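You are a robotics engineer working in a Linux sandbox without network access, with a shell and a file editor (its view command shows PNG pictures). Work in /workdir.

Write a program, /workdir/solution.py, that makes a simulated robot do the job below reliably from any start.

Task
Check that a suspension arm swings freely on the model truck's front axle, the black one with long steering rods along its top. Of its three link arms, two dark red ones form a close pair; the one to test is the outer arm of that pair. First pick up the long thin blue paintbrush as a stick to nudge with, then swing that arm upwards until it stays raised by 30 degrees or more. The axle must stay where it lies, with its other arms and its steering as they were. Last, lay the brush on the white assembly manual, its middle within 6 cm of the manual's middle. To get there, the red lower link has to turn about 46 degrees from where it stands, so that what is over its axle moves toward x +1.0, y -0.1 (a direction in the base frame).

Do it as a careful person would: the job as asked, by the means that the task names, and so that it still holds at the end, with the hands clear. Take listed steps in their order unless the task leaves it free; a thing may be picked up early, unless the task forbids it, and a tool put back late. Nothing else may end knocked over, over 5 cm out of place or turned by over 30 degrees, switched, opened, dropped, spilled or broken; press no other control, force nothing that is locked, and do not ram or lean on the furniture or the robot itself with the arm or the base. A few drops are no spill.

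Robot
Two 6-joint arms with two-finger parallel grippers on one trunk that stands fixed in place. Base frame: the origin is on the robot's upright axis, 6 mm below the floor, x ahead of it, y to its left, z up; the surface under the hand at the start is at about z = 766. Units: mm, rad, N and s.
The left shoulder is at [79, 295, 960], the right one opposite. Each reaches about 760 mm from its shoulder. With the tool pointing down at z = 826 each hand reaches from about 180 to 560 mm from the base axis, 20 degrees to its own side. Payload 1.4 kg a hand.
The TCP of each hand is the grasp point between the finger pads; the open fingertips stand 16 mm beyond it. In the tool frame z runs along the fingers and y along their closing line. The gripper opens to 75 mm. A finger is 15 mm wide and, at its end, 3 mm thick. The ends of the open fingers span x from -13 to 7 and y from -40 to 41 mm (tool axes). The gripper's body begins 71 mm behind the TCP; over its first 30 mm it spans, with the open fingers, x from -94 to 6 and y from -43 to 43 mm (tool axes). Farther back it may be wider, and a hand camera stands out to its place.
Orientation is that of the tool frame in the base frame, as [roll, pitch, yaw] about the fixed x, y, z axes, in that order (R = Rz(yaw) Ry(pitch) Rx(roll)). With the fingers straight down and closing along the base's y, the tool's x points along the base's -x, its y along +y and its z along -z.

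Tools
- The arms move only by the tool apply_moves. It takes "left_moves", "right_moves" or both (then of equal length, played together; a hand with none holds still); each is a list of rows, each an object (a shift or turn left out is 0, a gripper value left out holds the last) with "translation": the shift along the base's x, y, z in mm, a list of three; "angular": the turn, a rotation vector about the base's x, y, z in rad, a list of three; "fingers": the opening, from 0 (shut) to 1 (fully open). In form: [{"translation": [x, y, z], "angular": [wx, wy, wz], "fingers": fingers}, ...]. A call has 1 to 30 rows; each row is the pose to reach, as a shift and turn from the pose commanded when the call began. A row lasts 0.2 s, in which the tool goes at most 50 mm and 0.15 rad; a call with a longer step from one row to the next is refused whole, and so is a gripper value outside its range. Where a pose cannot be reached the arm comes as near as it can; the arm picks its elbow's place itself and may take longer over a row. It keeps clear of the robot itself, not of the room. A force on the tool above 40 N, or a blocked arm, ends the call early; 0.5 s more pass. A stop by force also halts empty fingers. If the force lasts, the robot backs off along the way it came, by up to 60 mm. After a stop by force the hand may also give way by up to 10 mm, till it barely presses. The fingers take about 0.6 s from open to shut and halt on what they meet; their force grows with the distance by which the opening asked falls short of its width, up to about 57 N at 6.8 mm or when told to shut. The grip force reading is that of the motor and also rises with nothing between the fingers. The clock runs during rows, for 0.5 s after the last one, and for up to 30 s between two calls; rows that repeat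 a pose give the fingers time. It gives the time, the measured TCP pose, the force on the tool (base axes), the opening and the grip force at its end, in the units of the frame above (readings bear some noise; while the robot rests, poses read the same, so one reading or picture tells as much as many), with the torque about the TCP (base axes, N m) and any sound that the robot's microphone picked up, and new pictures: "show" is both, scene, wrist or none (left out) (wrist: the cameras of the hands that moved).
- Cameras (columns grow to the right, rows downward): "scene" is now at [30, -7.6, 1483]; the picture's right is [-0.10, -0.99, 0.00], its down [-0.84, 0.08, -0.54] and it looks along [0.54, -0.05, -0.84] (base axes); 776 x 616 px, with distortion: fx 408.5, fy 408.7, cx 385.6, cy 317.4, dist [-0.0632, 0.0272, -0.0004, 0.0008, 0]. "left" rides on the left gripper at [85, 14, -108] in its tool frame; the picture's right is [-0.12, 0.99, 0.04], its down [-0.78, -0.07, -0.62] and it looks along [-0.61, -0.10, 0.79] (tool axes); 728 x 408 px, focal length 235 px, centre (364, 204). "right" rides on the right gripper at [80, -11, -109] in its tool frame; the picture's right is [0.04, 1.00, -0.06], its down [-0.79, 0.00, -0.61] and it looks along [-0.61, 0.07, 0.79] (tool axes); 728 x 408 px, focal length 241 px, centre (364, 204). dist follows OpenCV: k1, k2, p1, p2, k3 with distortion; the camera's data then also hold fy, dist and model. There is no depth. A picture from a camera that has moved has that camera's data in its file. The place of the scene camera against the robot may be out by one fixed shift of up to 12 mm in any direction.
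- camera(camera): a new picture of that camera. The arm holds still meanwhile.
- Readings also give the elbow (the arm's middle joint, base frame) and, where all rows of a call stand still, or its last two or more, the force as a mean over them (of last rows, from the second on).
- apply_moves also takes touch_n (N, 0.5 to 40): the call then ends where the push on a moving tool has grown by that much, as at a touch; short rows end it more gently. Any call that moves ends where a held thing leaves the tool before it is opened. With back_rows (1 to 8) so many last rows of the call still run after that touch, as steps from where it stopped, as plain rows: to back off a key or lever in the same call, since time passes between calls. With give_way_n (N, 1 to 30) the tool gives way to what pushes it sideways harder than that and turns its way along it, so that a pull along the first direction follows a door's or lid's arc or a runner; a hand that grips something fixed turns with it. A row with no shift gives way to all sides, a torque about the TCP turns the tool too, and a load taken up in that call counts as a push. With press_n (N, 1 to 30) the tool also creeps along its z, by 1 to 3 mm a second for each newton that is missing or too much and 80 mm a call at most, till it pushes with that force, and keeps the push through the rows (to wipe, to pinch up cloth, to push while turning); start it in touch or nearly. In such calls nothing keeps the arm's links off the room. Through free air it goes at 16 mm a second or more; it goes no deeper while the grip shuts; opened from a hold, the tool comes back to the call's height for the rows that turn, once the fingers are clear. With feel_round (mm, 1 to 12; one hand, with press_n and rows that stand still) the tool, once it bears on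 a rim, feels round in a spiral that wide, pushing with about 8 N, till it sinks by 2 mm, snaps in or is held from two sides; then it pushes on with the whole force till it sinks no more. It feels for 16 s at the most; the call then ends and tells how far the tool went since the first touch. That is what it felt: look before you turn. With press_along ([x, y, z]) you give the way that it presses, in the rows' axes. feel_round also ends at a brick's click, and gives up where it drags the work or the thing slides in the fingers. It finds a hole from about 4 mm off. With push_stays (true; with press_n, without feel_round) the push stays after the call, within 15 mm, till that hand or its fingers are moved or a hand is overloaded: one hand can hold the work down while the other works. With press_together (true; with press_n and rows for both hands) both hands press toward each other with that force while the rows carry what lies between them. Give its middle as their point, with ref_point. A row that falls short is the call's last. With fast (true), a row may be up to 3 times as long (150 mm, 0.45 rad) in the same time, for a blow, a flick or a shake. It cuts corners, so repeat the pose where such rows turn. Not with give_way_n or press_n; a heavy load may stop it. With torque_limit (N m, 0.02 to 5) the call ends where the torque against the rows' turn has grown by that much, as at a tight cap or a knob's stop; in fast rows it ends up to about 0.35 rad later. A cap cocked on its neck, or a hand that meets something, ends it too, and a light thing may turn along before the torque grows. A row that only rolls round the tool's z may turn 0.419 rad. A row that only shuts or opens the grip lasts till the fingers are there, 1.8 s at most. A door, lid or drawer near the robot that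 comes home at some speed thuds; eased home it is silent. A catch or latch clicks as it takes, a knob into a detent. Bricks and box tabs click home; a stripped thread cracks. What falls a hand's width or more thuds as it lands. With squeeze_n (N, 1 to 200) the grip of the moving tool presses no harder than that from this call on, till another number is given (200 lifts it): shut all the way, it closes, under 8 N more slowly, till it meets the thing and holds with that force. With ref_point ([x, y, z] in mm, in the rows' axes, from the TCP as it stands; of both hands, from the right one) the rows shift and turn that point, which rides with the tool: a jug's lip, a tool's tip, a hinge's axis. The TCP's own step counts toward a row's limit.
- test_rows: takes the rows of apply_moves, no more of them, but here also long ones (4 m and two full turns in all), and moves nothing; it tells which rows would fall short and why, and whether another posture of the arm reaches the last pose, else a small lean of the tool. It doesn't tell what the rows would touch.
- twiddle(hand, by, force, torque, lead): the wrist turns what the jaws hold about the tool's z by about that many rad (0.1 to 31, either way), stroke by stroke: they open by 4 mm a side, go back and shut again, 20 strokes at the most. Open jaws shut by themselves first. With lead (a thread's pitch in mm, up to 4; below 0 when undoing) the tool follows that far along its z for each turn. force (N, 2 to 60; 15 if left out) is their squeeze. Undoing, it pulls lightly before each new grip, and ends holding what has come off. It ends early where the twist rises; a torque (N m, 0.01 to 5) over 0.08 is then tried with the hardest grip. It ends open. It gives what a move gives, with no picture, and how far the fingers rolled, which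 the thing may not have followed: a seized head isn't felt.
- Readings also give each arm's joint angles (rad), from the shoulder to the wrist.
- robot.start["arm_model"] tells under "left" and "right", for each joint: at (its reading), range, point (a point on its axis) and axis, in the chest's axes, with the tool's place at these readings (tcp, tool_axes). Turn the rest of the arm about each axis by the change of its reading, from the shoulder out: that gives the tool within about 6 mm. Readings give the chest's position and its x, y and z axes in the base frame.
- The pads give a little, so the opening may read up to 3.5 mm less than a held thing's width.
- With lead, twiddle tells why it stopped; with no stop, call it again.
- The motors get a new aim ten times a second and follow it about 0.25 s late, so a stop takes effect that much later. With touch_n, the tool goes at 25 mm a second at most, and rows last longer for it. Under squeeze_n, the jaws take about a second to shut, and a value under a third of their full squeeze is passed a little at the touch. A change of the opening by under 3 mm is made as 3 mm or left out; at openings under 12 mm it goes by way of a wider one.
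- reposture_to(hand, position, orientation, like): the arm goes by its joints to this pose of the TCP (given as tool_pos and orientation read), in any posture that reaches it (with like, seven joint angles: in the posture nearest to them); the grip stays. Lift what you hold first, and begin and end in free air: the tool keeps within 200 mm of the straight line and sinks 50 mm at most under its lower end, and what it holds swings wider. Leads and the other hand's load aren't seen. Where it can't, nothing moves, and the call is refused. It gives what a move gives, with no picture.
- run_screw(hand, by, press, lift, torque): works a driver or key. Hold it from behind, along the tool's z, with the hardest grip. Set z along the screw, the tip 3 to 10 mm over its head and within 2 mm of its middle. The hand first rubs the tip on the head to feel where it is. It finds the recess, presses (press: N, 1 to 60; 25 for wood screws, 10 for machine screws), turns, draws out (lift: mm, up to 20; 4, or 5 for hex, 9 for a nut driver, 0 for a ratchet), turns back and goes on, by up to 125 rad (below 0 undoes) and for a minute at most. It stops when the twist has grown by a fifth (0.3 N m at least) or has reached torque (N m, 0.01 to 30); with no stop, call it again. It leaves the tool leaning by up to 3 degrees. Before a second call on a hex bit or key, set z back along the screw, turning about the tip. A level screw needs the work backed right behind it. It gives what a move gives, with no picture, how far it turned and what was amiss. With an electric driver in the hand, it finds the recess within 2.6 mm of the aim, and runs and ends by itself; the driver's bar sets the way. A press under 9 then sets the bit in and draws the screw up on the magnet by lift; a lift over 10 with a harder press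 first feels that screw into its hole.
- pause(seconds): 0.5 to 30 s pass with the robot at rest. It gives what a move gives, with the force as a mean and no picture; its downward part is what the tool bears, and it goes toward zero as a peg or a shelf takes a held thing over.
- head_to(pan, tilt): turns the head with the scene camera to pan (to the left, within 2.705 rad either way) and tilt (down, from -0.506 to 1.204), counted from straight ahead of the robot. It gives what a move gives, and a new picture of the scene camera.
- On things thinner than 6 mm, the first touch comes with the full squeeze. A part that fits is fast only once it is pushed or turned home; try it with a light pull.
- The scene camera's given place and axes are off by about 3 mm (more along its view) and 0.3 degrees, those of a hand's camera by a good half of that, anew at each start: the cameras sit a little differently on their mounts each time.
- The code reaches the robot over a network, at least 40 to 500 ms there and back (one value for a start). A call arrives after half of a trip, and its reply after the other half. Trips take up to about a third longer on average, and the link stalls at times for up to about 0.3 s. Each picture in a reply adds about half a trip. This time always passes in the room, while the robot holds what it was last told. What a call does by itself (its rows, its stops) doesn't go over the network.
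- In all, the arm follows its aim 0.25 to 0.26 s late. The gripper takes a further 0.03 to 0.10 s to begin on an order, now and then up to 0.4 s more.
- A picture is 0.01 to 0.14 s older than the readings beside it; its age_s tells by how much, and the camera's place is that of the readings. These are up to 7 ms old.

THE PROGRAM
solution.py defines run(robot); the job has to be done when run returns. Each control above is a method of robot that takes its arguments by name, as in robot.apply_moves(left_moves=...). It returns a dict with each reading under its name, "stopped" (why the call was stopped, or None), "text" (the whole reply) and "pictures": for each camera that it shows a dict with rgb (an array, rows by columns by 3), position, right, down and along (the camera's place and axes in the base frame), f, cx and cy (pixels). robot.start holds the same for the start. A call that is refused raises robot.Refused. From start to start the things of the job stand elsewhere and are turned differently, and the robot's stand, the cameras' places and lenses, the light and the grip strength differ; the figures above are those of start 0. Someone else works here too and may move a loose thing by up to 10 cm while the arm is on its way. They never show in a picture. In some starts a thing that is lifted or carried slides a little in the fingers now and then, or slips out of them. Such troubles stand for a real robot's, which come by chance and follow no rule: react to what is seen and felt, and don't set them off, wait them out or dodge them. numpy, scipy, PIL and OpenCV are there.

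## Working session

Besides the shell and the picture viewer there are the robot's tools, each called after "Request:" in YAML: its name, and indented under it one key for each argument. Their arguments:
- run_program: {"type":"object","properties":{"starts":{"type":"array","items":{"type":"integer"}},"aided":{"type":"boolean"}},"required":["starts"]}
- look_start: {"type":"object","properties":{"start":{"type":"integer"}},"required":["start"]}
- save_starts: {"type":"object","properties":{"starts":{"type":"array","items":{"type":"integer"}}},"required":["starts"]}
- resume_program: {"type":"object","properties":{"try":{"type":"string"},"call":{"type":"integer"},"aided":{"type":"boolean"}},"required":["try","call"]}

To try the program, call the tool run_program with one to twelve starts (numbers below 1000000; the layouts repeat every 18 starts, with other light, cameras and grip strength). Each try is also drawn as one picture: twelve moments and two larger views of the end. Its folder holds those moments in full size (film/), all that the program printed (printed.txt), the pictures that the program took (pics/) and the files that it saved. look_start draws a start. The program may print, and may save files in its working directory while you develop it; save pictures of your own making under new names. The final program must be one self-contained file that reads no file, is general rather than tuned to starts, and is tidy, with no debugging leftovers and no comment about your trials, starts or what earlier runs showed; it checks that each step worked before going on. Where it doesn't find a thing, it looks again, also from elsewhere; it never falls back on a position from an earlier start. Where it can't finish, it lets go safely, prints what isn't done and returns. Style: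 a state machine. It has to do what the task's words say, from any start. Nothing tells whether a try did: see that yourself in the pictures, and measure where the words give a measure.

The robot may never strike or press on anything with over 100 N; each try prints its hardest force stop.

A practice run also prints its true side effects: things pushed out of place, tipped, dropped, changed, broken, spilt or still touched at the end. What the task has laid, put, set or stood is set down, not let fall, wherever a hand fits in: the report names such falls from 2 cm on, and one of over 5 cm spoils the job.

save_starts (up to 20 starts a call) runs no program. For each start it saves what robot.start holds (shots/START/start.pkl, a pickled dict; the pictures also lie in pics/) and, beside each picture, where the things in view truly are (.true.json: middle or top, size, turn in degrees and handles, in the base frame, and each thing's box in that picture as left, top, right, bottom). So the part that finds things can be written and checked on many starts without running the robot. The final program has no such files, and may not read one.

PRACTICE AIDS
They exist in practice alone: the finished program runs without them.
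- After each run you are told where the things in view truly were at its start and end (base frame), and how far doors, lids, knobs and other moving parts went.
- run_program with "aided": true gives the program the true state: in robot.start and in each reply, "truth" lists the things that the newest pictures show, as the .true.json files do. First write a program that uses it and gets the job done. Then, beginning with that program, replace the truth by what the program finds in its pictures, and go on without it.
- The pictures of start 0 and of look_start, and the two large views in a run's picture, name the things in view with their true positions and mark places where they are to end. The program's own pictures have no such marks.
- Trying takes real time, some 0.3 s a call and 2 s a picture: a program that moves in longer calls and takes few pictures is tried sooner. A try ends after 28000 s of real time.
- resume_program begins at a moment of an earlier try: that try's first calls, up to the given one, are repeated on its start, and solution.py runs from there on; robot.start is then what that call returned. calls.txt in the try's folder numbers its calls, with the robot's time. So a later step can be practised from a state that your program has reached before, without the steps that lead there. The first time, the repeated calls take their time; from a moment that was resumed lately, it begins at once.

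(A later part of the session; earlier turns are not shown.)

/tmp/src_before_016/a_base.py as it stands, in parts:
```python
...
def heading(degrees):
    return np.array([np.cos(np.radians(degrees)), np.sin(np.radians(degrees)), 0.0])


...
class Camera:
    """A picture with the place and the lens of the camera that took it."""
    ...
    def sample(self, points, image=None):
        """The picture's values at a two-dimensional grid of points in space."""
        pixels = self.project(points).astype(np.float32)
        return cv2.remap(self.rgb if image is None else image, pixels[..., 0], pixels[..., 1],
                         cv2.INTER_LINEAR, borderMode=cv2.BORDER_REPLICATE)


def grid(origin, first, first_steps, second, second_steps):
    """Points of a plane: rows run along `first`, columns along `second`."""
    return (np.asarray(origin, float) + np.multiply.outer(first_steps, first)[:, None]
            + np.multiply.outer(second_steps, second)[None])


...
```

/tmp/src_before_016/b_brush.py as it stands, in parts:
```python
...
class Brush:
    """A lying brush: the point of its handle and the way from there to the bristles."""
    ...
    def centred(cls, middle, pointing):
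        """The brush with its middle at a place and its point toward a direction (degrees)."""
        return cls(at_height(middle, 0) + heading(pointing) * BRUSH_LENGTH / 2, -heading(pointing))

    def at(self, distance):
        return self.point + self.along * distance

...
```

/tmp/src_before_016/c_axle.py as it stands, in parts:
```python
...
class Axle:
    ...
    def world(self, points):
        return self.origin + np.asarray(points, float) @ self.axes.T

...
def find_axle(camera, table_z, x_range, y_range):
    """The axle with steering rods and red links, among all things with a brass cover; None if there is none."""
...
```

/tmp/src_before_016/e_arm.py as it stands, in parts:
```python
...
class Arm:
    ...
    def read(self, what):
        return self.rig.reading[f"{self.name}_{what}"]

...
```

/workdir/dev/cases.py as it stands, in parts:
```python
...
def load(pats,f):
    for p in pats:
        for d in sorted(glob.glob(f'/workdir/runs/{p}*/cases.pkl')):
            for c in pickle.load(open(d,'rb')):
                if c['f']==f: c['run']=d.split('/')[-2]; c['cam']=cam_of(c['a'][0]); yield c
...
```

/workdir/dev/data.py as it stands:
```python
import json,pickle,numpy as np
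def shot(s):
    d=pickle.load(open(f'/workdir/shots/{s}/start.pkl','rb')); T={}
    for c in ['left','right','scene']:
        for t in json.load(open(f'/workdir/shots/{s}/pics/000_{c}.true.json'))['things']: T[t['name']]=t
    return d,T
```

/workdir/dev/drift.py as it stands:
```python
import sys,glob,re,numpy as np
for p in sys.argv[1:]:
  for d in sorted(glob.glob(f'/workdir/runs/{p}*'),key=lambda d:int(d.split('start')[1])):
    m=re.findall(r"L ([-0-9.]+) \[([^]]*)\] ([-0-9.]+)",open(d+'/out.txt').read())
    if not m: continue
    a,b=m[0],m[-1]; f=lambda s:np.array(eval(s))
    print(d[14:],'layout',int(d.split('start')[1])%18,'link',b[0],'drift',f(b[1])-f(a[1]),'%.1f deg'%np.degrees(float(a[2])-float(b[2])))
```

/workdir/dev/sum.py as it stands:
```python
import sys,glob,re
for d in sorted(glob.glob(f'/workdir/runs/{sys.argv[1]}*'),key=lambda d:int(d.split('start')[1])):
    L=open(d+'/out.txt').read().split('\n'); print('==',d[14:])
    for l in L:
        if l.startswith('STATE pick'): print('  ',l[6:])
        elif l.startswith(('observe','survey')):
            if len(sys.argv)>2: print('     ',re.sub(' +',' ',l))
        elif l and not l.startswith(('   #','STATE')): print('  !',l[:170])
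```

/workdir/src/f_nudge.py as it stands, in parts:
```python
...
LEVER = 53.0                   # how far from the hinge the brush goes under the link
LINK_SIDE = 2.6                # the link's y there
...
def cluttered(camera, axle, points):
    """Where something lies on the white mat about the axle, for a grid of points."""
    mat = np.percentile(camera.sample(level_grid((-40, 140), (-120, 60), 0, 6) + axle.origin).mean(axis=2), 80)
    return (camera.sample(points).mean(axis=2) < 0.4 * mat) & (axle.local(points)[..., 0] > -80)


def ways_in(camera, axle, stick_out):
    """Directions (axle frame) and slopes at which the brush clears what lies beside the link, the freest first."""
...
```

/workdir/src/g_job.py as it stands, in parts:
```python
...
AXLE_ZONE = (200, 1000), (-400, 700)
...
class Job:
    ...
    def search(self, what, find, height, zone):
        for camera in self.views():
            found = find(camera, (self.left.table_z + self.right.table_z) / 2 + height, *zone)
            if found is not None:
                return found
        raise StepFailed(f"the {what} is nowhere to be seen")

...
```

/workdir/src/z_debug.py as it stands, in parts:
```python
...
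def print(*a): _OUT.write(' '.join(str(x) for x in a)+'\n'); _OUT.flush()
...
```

```bash
cd /workdir && python dev/sum.py 017 | cut -c1-170; python dev/drift.py 017; grep -v "^   #.* pic" runs/017_start75/out.txt | cut -c1-200 | head -40
```

```text
== 017_start72
   pick_up left d118 True lean 0 0  brush [ 253.1 -127.7  768.7] -77
   pick_up right d118 True lean 0 0  brush [ 229.8 -153.1  768.7] -77
   pick_up left d77 True lean 20 0.0 stick brush [279.5 155.1 769.1] -46
   pick_up right d118 False lean 0 0  brush [305.9  23.5 765.7] -80
  ! Done: the arm stays raised by 50 degrees, and the brush lies 27 mm from the manual's middle.
== 017_start73
   pick_up right d118 False lean 0 0  brush [ 279.8 -162.1  768.7] -98
   pick_up left d71 True lean 20 0.0 stick brush [294.7 133.6 766.3] -60
   pick_up right d118 False lean 0 0  brush [284.5   6.3 765.2] -78
  ! check_link: the hand's camera does not find the red links
  ! Done: the arm stays raised by 44 degrees, and the brush lies 7 mm from the manual's middle.
== 017_start75
   pick_up left d118 False lean 0 0  brush [228.4  35.4 768.7] 83
   pick_up right d30 True lean -15 26  brush [163.7  59.4 768.7] 98
  ! pick_up: the right arm was stopped: out of reach
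   pick_up right d30 True lean 0 26  brush [158.4  63.3 768.7] 98
  ! pick_up: the right arm was stopped: out of reach
   pick_up right d182 False lean 0 26  brush [167.7   2.  768.7] -82
  ! pick_up: the right arm was stopped: out of reach
   pick_up left d30 False lean 0 -26  brush [159.   64.3 768.7] 98
   pick_up right d30 True lean 0 26  brush [162.3  55.6 768.7] 97
  ! pick_up: the right arm was stopped: out of reach
   pick_up left d182 True lean 0 -26  brush [167.3   1.7 768.7] -82
  ! pick_up: the left arm was stopped: out of reach
   pick_up right d182 False lean -15 26  brush [167.2   1.5 768.7] -82
  ! pick_up: the right arm was stopped: out of reach
   pick_up right d182 False lean -30 18  brush [167.6   1.5 768.7] -82
  ! pick_up: the right arm was stopped: out of reach
   pick_up left d182 True lean 0 -26  brush [167.4   2.  768.7] -82
   pick_up right d182 False lean 0 26  brush [172.4  -6.4 768.7] -82
  ! pick_up: the right arm was stopped: out of reach
   pick_up left d182 True lean 0 -18  brush [167.5   1.9 768.7] -82
   pick_up right d182 False lean 0 26  brush [173.1  -6.6 768.7] -83
  ! pick_up: the right arm was stopped: out of reach
   pick_up left d182 True lean 0 -26  brush [167.3   1.3 768.7] -82
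   pick_up right d182 False lean -15 18  brush [172.8  -6.9 768.7] -82
   pick_up right d182 True lean 30 -26  brush [164.3  -6.1 768.7] -79
  ! pick_up: the right arm was stopped: out of reach
   pick_up left d182 True lean 0 -18  brush [167.    2.3 768.7] -82
   pick_up right d182 False lean 0 26  brush [173.5  -6.9 768.7] -83
  ! pick_up: the right arm was stopped: out of reach
   pick_up right d182 False lean -30 18  brush [167.2   1.8 768.7] -82
  ! pick_up: the right arm was stopped: out of reach
   pick_up left d182 True lean 0 -26  brush [167.5   1.2 768.7] -82
   pick_up right d182 False lean 0 26  brush [172.5  -7.3 768.7] -83
  ! Not done: the outer red arm is not raised by 30 degrees.
  ! Not done: the brush does not lie on the manual.
== 017_start76
   pick_up left d118 False lean 0 0  brush [364.4  36.8 768.7] 115
   pick_up left d62 True lean 20 0.0 stick brush [280.7 147.5 765.6] -99
   pick_up right d118 False lean 0 0  brush [280.2  21.1 765.2] -79
  ! Done: the arm stays raised by 46 degrees, and the brush lies 3 mm from the manual's middle.
== 017_start77
   pick_up left d55 True lean 20 0.0 stick brush [266.5 -84.8 768.7] -127
   pick_up right d118 False lean 0 0  brush [285.9  -4.4 766.9] -76
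  ! Done: the arm stays raised by 46 degrees, and the brush lies 17 mm from the manual's middle.
== 017_start78
   pick_up left d118 True lean 0 0  brush [370.6  67.7 768.7] 25
   pick_up left d70 True lean 20 0.0 stick brush [296.5 135.8 764.3] -69
   pick_up right d118 False lean 0 0  brush [297.3  -4.2 764.6] -80
  ! Done: the arm stays raised by 51 degrees, and the brush lies 31 mm from the manual's middle.
== 017_start83
   pick_up left d118 False lean 0 0  brush [ 346.  -115.8  768.7] -123
   pick_up left d83 True lean 20 0.0 stick brush [285.2 133.2 770.4] -98
   pick_up right d118 False lean 0 0  brush [282.7  -2.2 772.2] -78
  ! Done: the arm stays raised by 47 degrees, and the brush lies 10 mm from the manual's middle.
017_start72 layout 0 link 49.0 drift [0. 0. 0.] 0.0 deg
017_start73 layout 1 link 45.2 drift [-1.  0.  0.] 1.1 deg
017_start75 layout 3 link -0.8 drift [0. 0. 0.] 0.0 deg
017_start76 layout 4 link 46.3 drift [-3. -2.  0.] 4.6 deg
017_start77 layout 5 link 44.3 drift [-4. -1.  0.] 4.0 deg
017_start78 layout 6 link 50.2 drift [ 0. -1.  0.] 1.1 deg
017_start83 layout 11 link 46.1 drift [0. 0. 0.] 0.0 deg
STATE look_round
   #1 l t 2.5 at [269.1 473.2 978.2] err [-0.9  3.2 -1.8] [ 0.2  0.1 -0.1] F [-2.5, -2.9, -1.4] w 75.0 0.1 B [226.0, 38.0, 767.0] yaw 84.0 z [762.0, 771.0] L -0.8 [512.0, 346.0, 769.0] -0.01
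   #2 r t 7.4 at [ 267.  -471.6  978.3] err [-3.  -1.6 -1.7] [-0.2  0.5 -0. ] F [3.1, -2.3, 0.8] w 75.0 0.0 B [226.0, 38.0, 767.0] yaw 84.0 z [762.0, 771.0] L -0.8 [512.0, 346.0, 769.0] -0.01
STATE pick_up left d118 False lean 0 0  brush [228.4  35.4 768.7] 83
   #5 l t 17.8 at [228.4  48.8 849.2] err [-1.7 -1.  -0.8] [-0.1  0.2  0. ] F [-0.8, -0.3, 1.5] w 36.0 0.0 B [226.0, 38.0, 767.0] yaw 84.0 z [762.0, 771.0] L -0.8 [512.0, 346.0, 769.0] -0.01
   #7 l t 19.8 at [228.8  55.2 807.2] err [-2.1 -0.2 -0.8] [ 0.1  0.3 -0.3] F [-0.9, 0.3, 1.4] w 36.0 0.1 B [159.0, 54.0, 767.0] yaw 100.0 z [762.0, 771.0] L -0.8 [512.0, 346.0, 769.0] -0.01
STATE pick_up right d30 True lean -15 26  brush [163.7  59.4 768.7] 98
   #9 l t 27.2 at [268.9 470.6 982.2] err [-1.1  0.6  2.2] [0.3 0.2 0. ] F [-3.7, -3.0, -1.4] w 36.0 0.1 B [159.0, 54.0, 767.0] yaw 100.0 z [762.0, 771.0] L -0.8 [512.0, 346.0, 769.0] -0.01
   #11 r t 34.4 at [190.5 -32.1 869.1] err [-1.3  1.1 19.6] [-0.  -0.3  0.1] F [2.0, 1.8, 1.4] w 36.0 0.0 B [159.0, 54.0, 767.0] yaw 100.0 z [762.0, 771.0] L -0.8 [512.0, 346.0, 769.0] -0.01
pick_up: the right arm was stopped: out of reach
STATE recover
STATE look_round
   #12 r t 39.8 at [ 268.3 -472.8  978.9] err [-1.7 -2.8 -1.1] [ 0.8 -0.5 -0.2] F [0.4, -0.3, -2.3] w 36.0 0.1 B [159.0, 54.0, 767.0] yaw 100.0 z [762.0, 771.0] L -0.8 [512.0, 346.0, 769.0] -0.01
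   #18 l t 53.2 at [288.  120.4 909.2] err [-2.   0.4 -0.8] [-0.1  0.3  0.2] F [-1.2, 1.1, 0.6] w 75.0 0.0 B [159.0, 54.0, 767.0] yaw 100.0 z [762.0, 771.0] L -0.8 [512.0, 346.0, 769.0] -0.01
   #20 l t 59.0 at [270.7 470.  978.6] err [ 0.7  0.  -1.4] [-0.1  0.2  0. ] F [-2.5, -2.8, -1.2] w 75.0 0.1 B [159.0, 54.0, 767.0] yaw 100.0 z [762.0, 771.0] L -0.8 [512.0, 346.0, 769.0] -0.01
STATE pick_up right d30 True lean 0 26  brush [158.4  63.3 768.7] 98
   #22 r t 67.4 at [189.5 -28.1 869. ] err [-3.6 -1.4 20.6] [-0.8  1.   0.4] F [0.4, 0.2, 1.4] w 36.0 0.1 B [159.0, 54.0, 767.0] yaw 100.0 z [762.0, 771.0] L -0.8 [512.0, 346.0, 769.0] -0.01
pick_up: the right arm was stopped: out of reach
STATE recover
STATE look_round
   #23 r t 73.6 at [ 269.  -471.5  976.6] err [-1.  -1.5 -3.4] [ 0.1 -0.6 -0.2] F [0.0, 0.5, -2.3] w 36.0 0.0 B [159.0, 54.0, 767.0] yaw 100.0 z [762.0, 771.0] L -0.8 [512.0, 346.0, 769.0] -0.01
   #29 l t 87.1 at [287.1 120.  908.2] err [-2.9  0.  -1.8] [-0.1  0.8 -0.1] F [-1.2, 0.7, 1.1] w 75.0 0.1 B [159.0, 54.0, 767.0] yaw 100.0 z [762.0, 771.0] L -0.8 [512.0, 346.0, 769.0] -0.01
   #31 l t 92.9 at [269.1 469.  980.8] err [-0.9 -1.   0.8] [-0.  -0.1  0.1] F [-2.8, -2.2, -1.7] w 75.0 0.1 B [159.0, 54.0, 767.0] yaw 100.0 z [762.0, 771.0] L -0.8 [512.0, 346.0, 769.0] -0.01
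STATE pick_up right d182 False lean 0 26  brush [167.7   2.  768.7] -82
   #33 r t 100.9 at [189.9 -81.3 868. ] err [-3.3 -6.2 19.6] [-1.1  1.4  0.5] F [-0.6, -1.0, 1.0] w 36.0 0.1 B [159.0, 54.0, 767.0] yaw 100.0 z [762.0, 771.0] L -0.8 [512.0, 346.0, 769.0] -0.01
pick_up: the right arm was stopped: out of reach
STATE recover
STATE look_round
   #34 r t 106.2 at [ 268.9 -469.8  976.6] err [-1.1  0.2 -3.4] [ 0.3 -0.4 -0. ] F [-0.8, 1.3, -2.2] w 36.0 0.1 B [159.0, 54.0, 767.0] yaw 100.0 z [762.0, 771.0] L -0.8 [512.0, 346.0, 769.0] -0.01
   #40 l t 119.8 at [289.9 117.3 908. ] err [-0.1 -2.7 -2. ] [-0.5  0.2  0.2] F [2.3, -1.0, 1.4] w 75.0 0.0 B [159.0, 54.0, 767.0] yaw 100.0 z [762.0, 771.0] L -0.8 [512.0, 346.0, 769.0] -0.01
   #42 l t 125.5 at [268.2 471.4 980.7] err [-1.8  1.4  0.7] [0.2 0.4 0. ] F [-2.0, -2.5, -2.0] w 75.0 0.0 B [159.0, 54.0, 767.0] yaw 100.0 z [762.0, 771.0] L -0.8 [512.0, 346.0, 769.0] -0.01
STATE pick_up left d30 False lean 0 -26  brush [159.   64.3 768.7] 98
   #44 l t 133.2 at [194.5  -7.4 848.3] err [ 2.7  0.4 -0.1] [-0.2 -0.6 -0.3] F [-0.1, -0.3, 1.1] w 36.0 0.1 B [159.0, 54.0, 767.0] yaw 100.0 z [762.0, 771.0] L -0.8 [512.0, 346.0, 769.0] -0.01
STATE pick_up right d30 True lean 0 26  brush [162.3  55.6 768.7] 97
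   #46 l t 139.2 at [269.9 468.8 980.2] err [-0.1 -1.2  0.2] [-0.1 -0.6  0.2] F [1.1, 1.2, 0.9] w 36.0 0.0 B [159.0, 54.0, 767.0] yaw 100.0 z [762.0, 771.0] L -0.8 [512.0, 346.0, 769.0] -0.01
   #48 r t 147.1 at [187.4 -37.1 869.3] err [-5.  -2.6 20.9] [-1.1  0.9  0.4] F [2.1, 2.6, 1.4] w 36.0 0.1 B [159.0, 54.0, 767.0] yaw 100.0 z [762.0, 771.0] L -0.8 [512.0, 346.0, 769.0] -0.01
pick_up: the right arm was stopped: out of reach
STATE recover
STATE look_round
   #49 r t 153.2 at [ 268.6 -469.8  979. ] err [-1.4  0.2 -1. ] [ 0.3 -0.4 -0.1] F [-0.2, -0.6, -0.6] w 36.0 0.0 B [159.0, 54.0, 767.0] yaw 100.0 z [762.0, 771.0] L -0.8 [512.0, 346.0, 769.0] -0.01
```

View /workdir/runs/017_start75/film.png

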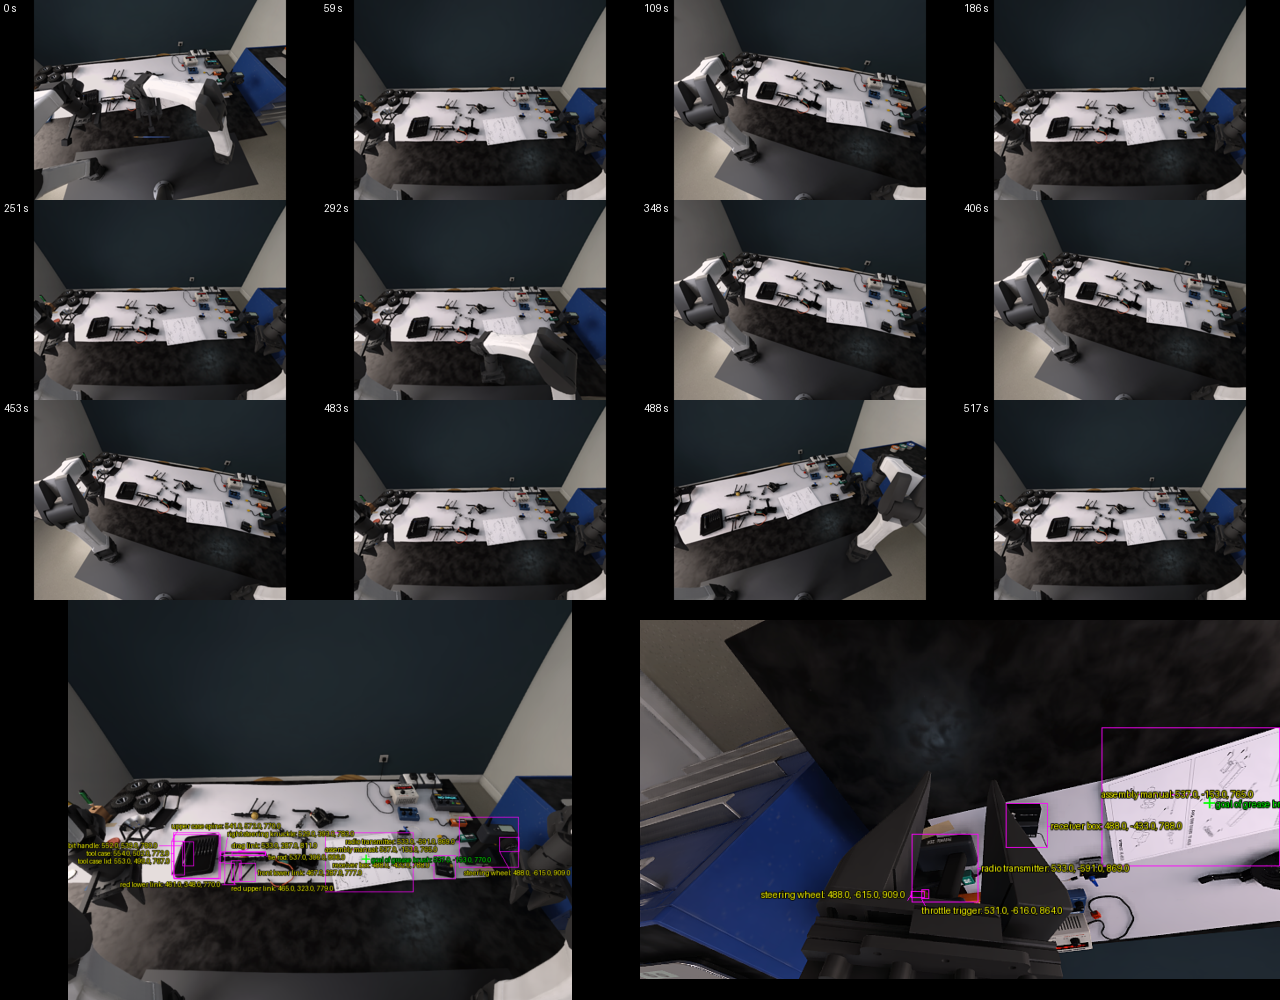

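```bash
cd /workdir && cat dev/exp5.py dev/t_keep.py; ls runs/013_start9; python - <<'E'
import pickle
L=pickle.load(open('/workdir/runs/017_start75/log.pkl','rb'))
for i in (11,22): print(L[i][2]['text'][:700]); print()
E
ls runs/017_start75/pics | head -20
```

```text
def run(robot):
    import pickle
    J=Job(robot); L=J.left; J.park(L); rng=np.random.default_rng(1); out=[]
    def jroom(p,R):
        q,miss=L.inverse(p,R); free=np.minimum(q-L.limits[:,0],L.limits[:,1]-q)
        return -1 if miss>1 else np.delete(free,2).min()
    def P(x,y,R,h): return at_height(np.array([x,y,0])-R@GRIP_POINT,764+h-(FINGERTIP@R[2]).min()),R
    for y,d0,op in ((0,50,36),(-40,80,36),(20,105,36),(-60,130,36),(40,160,36),(140,200,36),(170,240,36),(0,95,24),(0,150,24)):
        L.grip(op)
        try: L.travel(P(300,y,tool_axes(d0),90))
        except StepFailed as e: print(e); continue
        n=0
        for _ in range(200):
            d=d0+rng.uniform(-18,18); lean=rng.uniform(-32,35); bank=rng.uniform(-32,32); h=rng.choice([-14,-14,-5,5,30,70])
            if rng.random()<0.6: bank=-abs(bank)*np.sign(np.sin(np.radians(d)))
            R=tool_axes(d,lean,bank)
            if min(jroom(*P(x,y,R,h)) for x in (180,240,320))<0.05: continue
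            def ok(x):
                t=robot.test_rows(left_moves=L.rows([P(320,y,R,90),P(320,y,R,h),P(x,y,R,h)]))['text']
                return 'every row is in reach' in t,t
            lo,hi=168,264; last=''
            for _ in range(6):
                m=(lo+hi)/2; g,t=ok(m)
                if g: hi=m
                else: lo=m; last=t
            out.append((y,d,lean,bank,h,op,hi,P(hi,y,R,h),last)); n+=1
            if n>=26: break
    pickle.dump((out,L.mount.position),open('keep.pkl','wb'))
import pickle,re
for f in ('a_base','b_brush'): exec(open(f'src/{f}.py').read())
np.set_printoptions(precision=1,suppress=True,linewidth=160)
out,cam=pickle.load(open('runs/013_start9/keep.pkl','rb')); print(len(out),cam)
from collections import Counter
D=[o for o in out if 'body' in o[-1] or not o[-1]]
POS=np.array([o[7][0] for o in D]); RR=np.array([o[7][1] for o in D]); OP=np.array([o[5] for o in D]); HI=np.array([o[6] for o in D])
def model(p):
    top,fx,fz,fr, gx,gy,gz,gr, ax,ay,az,ar, bx,by,bz,br, cx,cy,cz,cr=p
    n=len(D); S=[]
    for s in (1,-1):
        S+= [(np.c_[np.full(n,fx),s*OP/2,np.full(n,fz)],fr),(np.c_[np.full(n,gx),s*(OP/2+gy),np.full(n,gz)],gr),(np.tile([ax,s*ay,az],(n,1)),ar),(np.tile([bx,s*by,bz],(n,1)),br)]
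    S.append((np.tile(cam+[cx,cy,cz],(n,1)),cr))
    G=[]
    for pts,r in S:
        w=POS+np.einsum('nij,nj->ni',RR,pts); dx,dz=w[:,0]-150,w[:,2]-top
        G.append(np.where((dx>0)&(dz>0),np.hypot(dx,dz),np.maximum(dx,dz))-r)
    return np.array(G)
def res(p):
    g=model(p).min(0)-.75
    return np.where(HI==264,np.maximum(g,0),np.where(HI<170,np.minimum(g,0),g))
if __name__=='__main__':
    from scipy.optimize import differential_evolution
    b=[(835,870),(-10,5),(0,16),(0,25), (-30,10),(0,25),(-70,-10),(5,40), (-30,10),(0,45),(-110,-50),(5,60), (-100,-50),(0,45),(-110,-60),(5,60), (-15,15),(-8,8),(-15,15),(10,50)]
    s=differential_evolution(lambda p:np.minimum(np.abs(res(p)),25).sum(),b,maxiter=1500,popsize=20,seed=1,tol=1e-4,polish=False)
    print(s.x,s.fun/len(D)); r=res(s.x); w=model(s.x).argmin(0)
    print(Counter(w))
    for o,e,k in zip(D,r,w):
        if abs(e)>4: print(np.array(o[:7]),round(e,1),k)
calls.txt
film
film.png
keep.pkl
log.pkl
out.txt
pics
printed.txt
solution.py
t: 34.4
left_tool_pos: [268.9, 470.6, 982.2]
left_orientation: [3.135, -0.001, -2.705]
left_contact_force: [-2.9, -2.8, -1.3]
left_ft_torque: [0.06, -0.04, -0.02]
left_grip_width: 36.0
left_grip_force: 0.1
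left_joint angles: [-0.646, 0.154, 0.0, 1.649, 1.337, 1.578, -0.209]
left_elbow: [107.9, 336.0, 1220.9]
right_tool_pos: [190.5, -32.1, 869.1]
right_orientation: [2.679, 0.234, -1.545]
right_contact_force: [2.0, 1.8, 1.4]
right_ft_torque: [-0.11, -0.01, -0.05]
right_grip_width: 36.0
right_grip_force: 0.0
right_joint angles: [0.937, 0.41, 0.0, 1.829, 1.03, 1.07, -0.747]
right_elbow: [133.9, -198.9, 1202.0]
right hand out of reach, approached as far as the arm can: row 23 (row 23: the arm wou

t: 67.4
left_tool_pos: [270.7, 470.0, 978.6]
left_orientation: [-3.142, -0.004, -2.705]
left_contact_force: [-3.3, -2.3, -1.5]
left_ft_torque: [0.04, -0.01, -0.03]
left_grip_width: 75.0
left_grip_force: 0.0
left_joint angles: [-0.646, 0.161, 0.0, 1.656, 1.326, 1.571, -0.208]
left_elbow: [110.0, 337.1, 1221.0]
right_tool_pos: [189.5, -28.1, 869.0]
right_orientation: [2.669, -0.012, -1.428]
right_contact_force: [0.4, 0.2, 1.4]
right_ft_torque: [-0.06, -0.08, -0.02]
right_grip_width: 36.0
right_grip_force: 0.1
right_joint angles: [1.028, 0.607, 0.0, 1.569, 1.286, 1.218, -0.74]
right_elbow: [147.9, -153.9, 1177.0]
right hand out of reach, approached as far as the arm can: row 27 (row 27: the arm

000_left.json
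000_left.png
000_right.json
000_right.png
000_scene.json
000_scene.png
004_scene.json
004_scene.png
008_left.json
008_left.png
010_left.json
010_left.png
018_scene.json
018_scene.png
019_scene.json
019_scene.png
020_scene.json
020_scene.png
021_scene.json
021_scene.png
```

```bash
cd /workdir && python - <<'E'
import pickle,re
L=pickle.load(open('/workdir/runs/017_start75/log.pkl','rb'))
for i in (11,22): t=L[i][2]['text']; print(t[t.index('right hand out'):][:500]); print()
print(L[0][2].keys())
E
time python dev/t_keep.py | head -30; python - <<'E'
import cv2,numpy as np,glob
fs=['000_scene','010_left']
a=cv2.imread('/workdir/runs/017_start75/pics/010_left.png'); ls=sorted(glob.glob('/workdir/runs/017_start75/pics/*left.png')); print([l[-12:-9] for l in ls])
ims=[cv2.imread(l) for l in (ls[2],ls[3],ls[6],ls[-1])]
g=lambda i:(255*(i/255.)**0.55).astype(np.uint8)
cv2.imwrite('/tmp/v.png',g(np.vstack([np.hstack(ims[:2]),np.hstack(ims[2:])])))
E
```

```text
right hand out of reach, approached as far as the arm can: row 23 (row 23: the arm would meet the robot's body; short by 21.0 mm and 0.0 rad)
right joints allow a turn about the tool's z of: [2.967, -1.222]
chest position: [-0.1, -0.2, 960.0]
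chest axes: [[1.0, 0.0, 0.0], [0.0, 1.0, 0.0], [0.0, 0.0, 1.0]]
head pan, tilt: [-0.002, 1.0]

right hand out of reach, approached as far as the arm can: row 27 (row 27: the arm would meet the robot's body; short by 25.0 mm and 0.0 rad)
right joints allow a turn about the tool's z of: [2.967, -1.222]
chest position: [-0.1, -0.2, 960.0]
chest axes: [[1.0, 0.0, 0.0], [0.0, 1.0, 0.0], [0.0, 0.0, 1.0]]
head pan, tilt: [0.002, 0.702]

dict_keys(['stopped', 'text', 't', 'left_tool_pos', 'left_orientation', 'left_contact_force', 'left_ft_torque', 'left_grip_width', 'left_grip_force', 'left_joint angles', 'left_elbow', 'right_tool_pos', 'right_orientation', 'right_contact_force', 'right_ft_torque', 'right_grip_width', 'right_grip_force', 'right_joint angles', 'right_elbow', 'chest position', 'chest axes', 'head pan, tilt', 'truth', 'pictures', 'arm_model'])
234 [  78.9    6.3 -110.1]
[ 857.7    0.4    0.    19.8    0.8   19.   -53.9   19.   -30.    12.8 -109.7   33.4  -88.3   37.2  -60.1   19.    15.     2.2  -15.    22.4] 1.6031295504961902
Counter({np.int64(4): 51, np.int64(8): 45, np.int64(5): 41, np.int64(7): 31, np.int64(0): 22, np.int64(1): 16, np.int64(6): 7, np.int64(3): 1})
[  0.   38.9 -26.5  22.7  30.   36.  225. ] 4.2 7
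[  0.   64.2  -3.7   5.7  70.   36.  195. ] 11.8 4
[  0.   61.7 -21.   -8.   30.   36.  193.5] 14.0 4
[  0.   58.1  11.8  -4.4  70.   36.  196.5] 15.2 4
[  0.   61.2  -9.1  -2.8  70.   36.  187.5] 6.9 4
[  0.   62.5 -23.7 -14.9  30.   36.  186. ] 7.3 4
[-40.   95.9 -18.5  31.2 -14.   36.  255. ] -4.2 6
[-40.   87.8 -13.5 -23.4 -14.   36.  178.5] -4.9 4
[-40.   63.2  22.1  18.4   5.   36.  262.5] 6.1 7
[ 20.  106.6  -3.3 -24.2 -14.   36.  180. ] -5.2 4
[ 20.  107.    6.4 -23.6  -5.   36.  180. ] -4.3 4
[-60.  125.8   1.8 -27.5  -5.   36.  180. ] -4.8 4
[ 40.  160.5  21.  -31.9 -14.   36.  169.5] -8.6 4
[ 40.  162.9  -7.1 -24.5  -5.   36.  255. ] -5.5 8
[ 40.  170.8  27.7 -30.6 -14.   36.  169.5] -5.8 4
[ 40.  150.8 -12.3 -29.3   5.   36.  247.5] -4.6 8
[ 40.  152.3 -16.7  17.4  70.   36.  198. ] 7.8 4
[ 40.  153.3  16.2 -29.7  70.   36.  184.5] 4.4 4
[ 40.  151.8  12.6 -27.3  30.   36.  186. ] 4.5 4
[140.  213.9  18.7  27.   30.   36.  186. ] 5.2 0
[140.  212.8  25.8  -8.3 -14.   36.  180. ] -4.5 0
[140.  204.6  13.8  18.4 -14.   36.  177. ] -5.1 0
[170.  249.9  20.8  21.   -5.   36.  178.5] -5.1 0
[  0.   91.8   2.8  -7.9 -14.   24.  190.5] -4.3 7
[  0.   82.3 -27.6  11.6  -5.   24.  223.5] -6.7 7
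[  0.  132.1  12.2 -21.4 -14.   24.  175.5] -4.7 4
['000', '008', '010', '025', '040', '055', '060', '073', '086', '099', '112', '117', '129', '134', '146', '151', '167', '171', '183', '195', '199']
real	2m25.360s
user	2m23.780s
sys	0m0.109s
```

View /tmp/v.png

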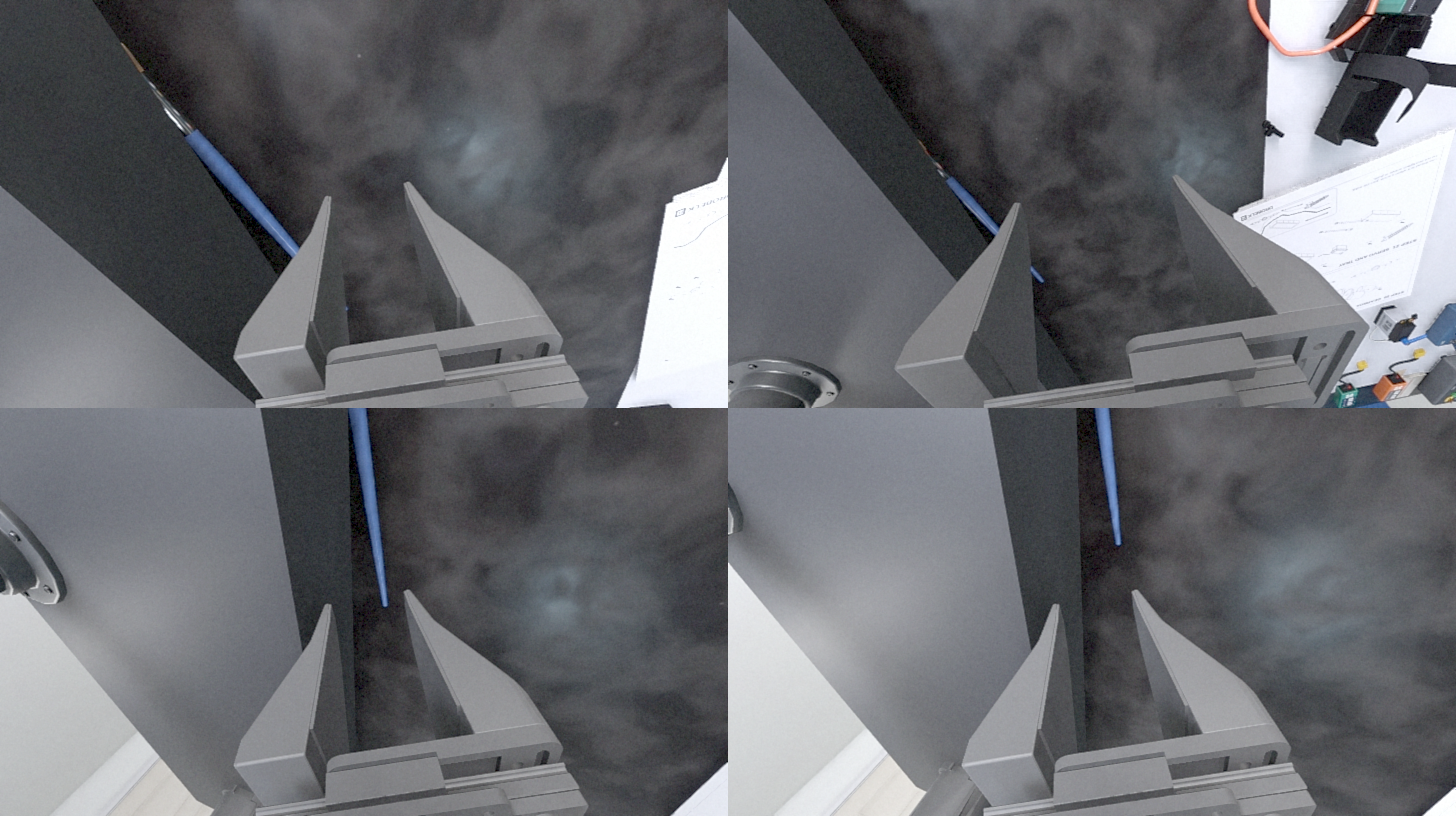

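```bash
cd /workdir && cat > dev/shoves.py <<'E'
import sys,glob,re,numpy as np
seen=set()
for d in sorted(glob.glob('/workdir/runs/*/out.txt')):
    s=int(d.split('start')[1].split('/')[0]); P=[]
    for l in open(d):
        m=re.search(r"w ([0-9.]+) [0-9.]+ B \[([^]]*)\] yaw ([-0-9.]+)",l)
        if m:
            if float(m[1])<14: break
            P.append((*eval(m[2]),float(m[3])))
    if len(P)<3: continue
    P=np.array(P); D=np.diff(P,axis=0); k=np.hypot(D[:,0],D[:,1]).argmax()
    if s in seen: continue
    seen.add(s); print(s,(D[k],np.hypot(*D[k,:2]).round()) if np.hypot(*D[k,:2])>15 else '-',end='; ')
E
python dev/shoves.py; cat > dev/t_shove.py <<'E'
import sys,time; sys.path.insert(0,'dev')
from data import *
for f in ('a_base','b_brush','c_axle','d_manual','e_arm','f_nudge','g_job'): exec(open(f'src/{f}.py').read())
rng=np.random.default_rng(0); X=[]
for s in range(18):
    d,T=shot(s); B=T['grease brush']; xs=[]
    for _ in range(2000):
        b=Brush.centred(np.array(B['centre'])+heading(rng.uniform(0,360))*rng.uniform(30,100),B['yaw']+180+rng.uniform(-20,20))
        xs.append(max(b.at(30)[0],b.at(182)[0]))
    X+=xs; print(s,B['centre'],B['yaw'],[round(float(np.mean(np.array(xs)<t)),2) for t in (181,170,160)])
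print([np.mean(np.array(X)<t) for t in (190,181,175,170,165,160,150)])
E
python dev/t_shove.py
```

```text
10 -; 14 -; 16 -; 9 -; 13 -; 2 (array([-43.,  70.,   0., -10.]), np.float64(82.0)); 7 -; 72 -; 73 -; 75 (array([-67.,  16.,   0.,  16.]), np.float64(69.0)); 76 (array([18., 47.,  0., -3.]), np.float64(50.0)); 77 (array([-25.,  56.,  -1.,  -7.]), np.float64(61.0)); 78 (array([-52.,  65.,   0.,  22.]), np.float64(83.0)); 83 (array([-43.,  47.,  -1., -14.]), np.float64(64.0)); 0 [238.0, -121.0, 771.0] -77.0 [0.07, 0.04, 0.01]
1 [280.0, -164.0, 764.0] -98.0 [0.0, 0.0, 0.0]
2 [254.0, 111.0, 762.0] -111.0 [0.01, 0.0, 0.0]
3 [226.0, 38.0, 767.0] 84.0 [0.14, 0.08, 0.04]
4 [369.0, 27.0, 763.0] 116.0 [0.0, 0.0, 0.0]
5 [259.0, -84.0, 760.0] -127.0 [0.0, 0.0, 0.0]
6 [351.0, 73.0, 760.0] 26.0 [0.0, 0.0, 0.0]
7 [183.0, 44.0, 757.0] 113.0 [0.27, 0.2, 0.15]
8 [284.0, 146.0, 759.0] -90.0 [0.0, 0.0, 0.0]
9 [351.0, -34.0, 773.0] -99.0 [0.0, 0.0, 0.0]
10 [349.0, 65.0, 774.0] 140.0 [0.0, 0.0, 0.0]
11 [342.0, -108.0, 773.0] -123.0 [0.0, 0.0, 0.0]
12 [305.0, 2.0, 765.0] 176.0 [0.0, 0.0, 0.0]
13 [238.0, -38.0, 770.0] -163.0 [0.0, 0.0, 0.0]
14 [238.0, -77.0, 762.0] -99.0 [0.07, 0.03, 0.02]
15 [276.0, 24.0, 758.0] 82.0 [0.0, 0.0, 0.0]
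16 [243.0, 57.0, 771.0] -49.0 [0.0, 0.0, 0.0]
17 [329.0, -52.0, 766.0] -103.0 [0.0, 0.0, 0.0]
[np.float64(0.04402777777777778), np.float64(0.03169444444444444), np.float64(0.02475), np.float64(0.019583333333333335), np.float64(0.01597222222222222), np.float64(0.012472222222222223), np.float64(0.007472222222222222)]
```

```bash
cd /workdir && for s in 76 77 72; do echo == $s; awk '/STATE raise_link/,/STATE put_down/' runs/017_start$s/out.txt | grep -v "pic" | sed -E 's/ +/ /g; s/ F \[[^]]*\] w [0-9.]+ [0-9.]+ B \[[^]]*\] yaw [-0-9.]+ z \[[^]]*\]//; s/ l t [0-9.]+//' | tail -n 16 | head -13; done
```

```text
== 76
observe tip [-53.2 -0.2 2. ] slope 35 raised 0.1 out 58.5 TRUE tip [-51.8 -0.2 1. ] slope 35 raised 0.3
 #56 at [491.7 220.8 800.2] err [0.5 5.1 2.2] [0.5 0.3 0.1] L -0.4 [544.0, 184.0, 765.0] 0.09
observe tip [-53.2 -0.7 2.2] slope 34 raised 0.1 out 59.0 TRUE tip [-51.2 -0.1 1. ] slope 35 raised 0.4
 #59 at [491.8 221.3 807.4] err [-1.5 1.7 -6.2] [ 0.3 0.5 -0.2] L 6.8 [543.0, 183.0, 765.0] 0.06
observe tip [-53.1 -0.5 8.9] slope 35 raised 7.1 out 58.5 TRUE tip [-51.7 -0.6 8. ] slope 35 raised 7.6
 #61 at [493.5 219.5 822.1] err [-0.7 -0.3 1.7] [-0. 0.1 0.1] L 24.6 [542.0, 183.0, 765.0] 0.04
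observe tip [-49.2 -2.4 25.4] slope 34 raised 24.4 out 58.5 TRUE tip [-47.4 -1.1 23. ] slope 34 raised 25.4
 #63 at [501.5 220. 831.7] err [-1.5 1.2 -1.9] [ 0.3 0.2 -0. ] L 38.1 [542.0, 182.0, 765.0] 0.03
observe tip [-41.2 -1. 36.3] slope 34 raised 38.2 out 58.5 TRUE tip [-39.4 1. 32.5] slope 34 raised 38.9
 #65 at [505.7 218.1 834.9] err [-0.2 -0.6 -0.8] [-0. 0.5 0.1] L 46.2 [542.0, 182.0, 765.0] 0.03
observe tip [-36.3 -2.6 40. ] slope 34 raised 46.5 out 58.5 TRUE tip [-35.4 -1.3 37. ] slope 34 raised 47.0
 #68 at [509.5 239. 835.6] err [ 1.5 -0.2 0.6] [-0. -0.3 0.1] L 46.3 [542.0, 182.0, 765.0] 0.03
 #69 at [498.6 240.1 888.3] err [ 0.6 -0.3 -1.6] [ 0.1 -0.1 -0. ] L 46.3 [542.0, 182.0, 765.0] 0.03
== 77
observe tip [-50.8 0.8 1.9] slope 36 raised 0.2 out 49.0 TRUE tip [-47.3 4.1 -1.5] slope 36 raised 0.0
 #36 at [505.8 276.2 793.1] err [1.6 2. 1.7] [ 0.3 -0.4 0.1] L 0.0 [554.0, 248.0, 762.0] 0.08
observe tip [-49.4 -1.4 2.6] slope 36 raised 0.2 out 48.3 TRUE tip [-44.8 1.8 -1. ] slope 36 raised 0.8
 #39 at [506.2 276. 805.3] err [-0.9 0.5 -0.7] [-0.1 0.3 0.2] L 14.1 [553.0, 248.0, 762.0] 0.07
observe tip [-47.9 -1.9 15.1] slope 36 raised 14.5 out 48.0 TRUE tip [-42.5 0.8 10.5] slope 36 raised 14.9
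 #41 at [510.9 276.2 816.6] err [-0.6 0.6 -0.3] [-0. 0.2 -0.1] L 30.9 [553.0, 248.0, 762.0] 0.05
observe tip [-41.9 -2.9 27.4] slope 36 raised 30.5 out 48.2 TRUE tip [-36.4 -0.4 21. ] slope 35 raised 31.7
 #43 at [515.7 276.8 823.5] err [-0.7 0.3 -1. ] [ 0.2 0.3 -0.3] L 41.7 [552.0, 248.0, 762.0] 0.05
observe tip [-36.4 -2.4 34.8] slope 36 raised 41.6 out 48.2 TRUE tip [-30.4 0.2 27.5] slope 36 raised 42.5
 #45 at [517.6 276.9 824.5] err [ 0.1 -0.2 -1.3] [ 0.2 0.1 -0. ] L 44.3 [552.0, 248.0, 762.0] 0.05
observe tip [-33.3 -2.2 36.3] slope 36 raised 44.6 out 48.2 TRUE tip [-26.9 1.3 28.5] slope 36 raised 45.1
 #48 at [521. 297.9 824.8] err [1. 0.2 0.3] [-0.1 0. -0.1] L 44.3 [552.0, 248.0, 762.0] 0.05
 #49 at [510.9 299.1 882.4] err [ 0.8 0.2 -0.8] [-0.1 0. -0.1] L 44.3 [552.0, 248.0, 762.0] 0.05
== 72
observe tip [-45.9 -2. 28.5] slope 20 raised 30.5 out 79.3 TRUE tip [-42.9 -2.8 27. ] slope 20 raised 30.8
 #57 at [519.5 320.6 837.2] err [-2.4 0.1 -3.7] [ 0. 0.7 -0.3] L 40.2 [554.0, 259.0, 773.0] 0.1
observe tip [-40. -2.6 34.3] slope 20 raised 40.6 out 79.5 TRUE tip [-37.7 -3.3 33. ] slope 20 raised 41.0
 #59 at [518.5 320.8 834.5] err [-2.7 0.8 -5.8] [-0. 0.5 -0. ] L 40.7 [554.0, 259.0, 773.0] 0.1
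observe tip [-41. -2.6 31. ] slope 20 raised 41.0 out 80.0 TRUE tip [-37.9 -3.3 30. ] slope 20 raised 41.5
 #61 at [519.2 320.4 836.9] err [ 0.2 -0. -0.7] [-0. 0.3 -0.1] L 40.7 [554.0, 259.0, 773.0] 0.1
observe tip [-40.3 -3.1 34.2] slope 20 raised 41.4 out 79.5 TRUE tip [-36.8 -4.2 32. ] slope 20 raised 41.5
 #63 at [519.4 320.5 837.2] err [-1.3 0.2 -2.5] [ 0.1 0. -0.1] L 40.7 [554.0, 259.0, 773.0] 0.1
observe tip [-39.5 -2.8 33.7] slope 20 raised 41.3 out 79.5 TRUE tip [-37.8 -4.1 32.5] slope 21 raised 41.5
 #65 at [521.5 319.7 841.2] err [ 1. -0.7 1.4] [-0.3 -0.3 0.1] L 46.0 [554.0, 259.0, 773.0] 0.1
observe tip [-37. -3.6 37.5] slope 20 raised 46.3 out 79.5 TRUE tip [-35.6 -5.3 37.5] slope 20 raised 46.8
 #68 at [528.3 342.3 845.9] err [3.8 0.6 4.5] [ 0.1 -0.9 0.2] L 49.0 [554.0, 259.0, 773.0] 0.1
 #69 at [516.8 343.2 903.4] err [2.3 0.4 4.5] [ 0.1 -0.5 0.3] L 49.0 [554.0, 259.0, 773.0] 0.1
```

```bash
cd /workdir && cat > dev/t_ways.py <<'E'
import sys,time,pickle,glob,re
for f in ('a_base','b_brush','c_axle','d_manual','e_arm','f_nudge','g_job'): exec(open(f'src/{f}.py').read())
ims=[]
for d in [x for p in sys.argv[1:] for x in sorted(glob.glob(f'runs/{p}*'))]:
    L=pickle.load(open(d+'/log.pkl','rb')); m=re.search(r'out ([0-9.]+)',open(d+'/out.txt').read())
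    if not m: continue
    cam=Camera([r for c,a,r in L if c=='head_to'][0]['pictures']['scene']); ax=find_axle(cam,764,*AXLE_ZONE); so=float(m[1])
    w=ways_in(cam,ax,so); print(d,so,[(a,round(b)) for a,b in w[:4]])
    P=ax.world(grid((0,0,3),heading(0),np.arange(60,-120,-.5),heading(90),np.arange(170,-50,-.5)))
    im=cam.sample(P).astype(np.uint8); c=cluttered(cam,ax,P); im[c,0]=np.maximum(im[c,0],120)
    for a,col in ((w[0][0],(0,255,0)),):
        for t in np.arange(16,so+36,4):
            p=np.array([-LEVER,LINK_SIDE,0])-heading(a)*t; cv2.circle(im,(int((170-p[1])*2),int((60-p[0])*2)),1,col,-1)
    cv2.putText(im,d[9:],(5,20),0,.6,(0,0,255),2); ims.append(im)
while len(ims)%4: ims.append(ims[0]*0)
cv2.imwrite('/tmp/v.png',np.vstack([np.hstack(ims[i:i+4]) for i in range(0,len(ims),4)])[...,::-1])
E
python dev/t_ways.py 016 017
```

```text
runs/016_start13 73.5 [(270, 20), (275, 20), (265, 20), (260, 20)]
runs/016_start14 88.3 [(240, 20), (245, 22), (250, 25), (255, 28)]
runs/016_start2 62.2 [(270, 29), (275, 29), (265, 29), (260, 29)]
runs/016_start7 85.7 [(240, 20), (245, 20), (250, 21), (270, 24)]
runs/017_start72 79.0 [(275, 20), (270, 20), (265, 20), (260, 20)]
runs/017_start73 69.5 [(270, 20), (275, 20), (265, 20), (260, 20)]
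runs/017_start76 60.5 [(275, 30), (270, 30), (265, 30), (260, 30)]
runs/017_start77 50.8 [(270, 20), (275, 20), (265, 20), (260, 20)]
runs/017_start78 68.7 [(270, 20), (275, 20), (265, 20), (260, 20)]
runs/017_start83 79.3 [(270, 20), (275, 20), (265, 20), (260, 20)]
```

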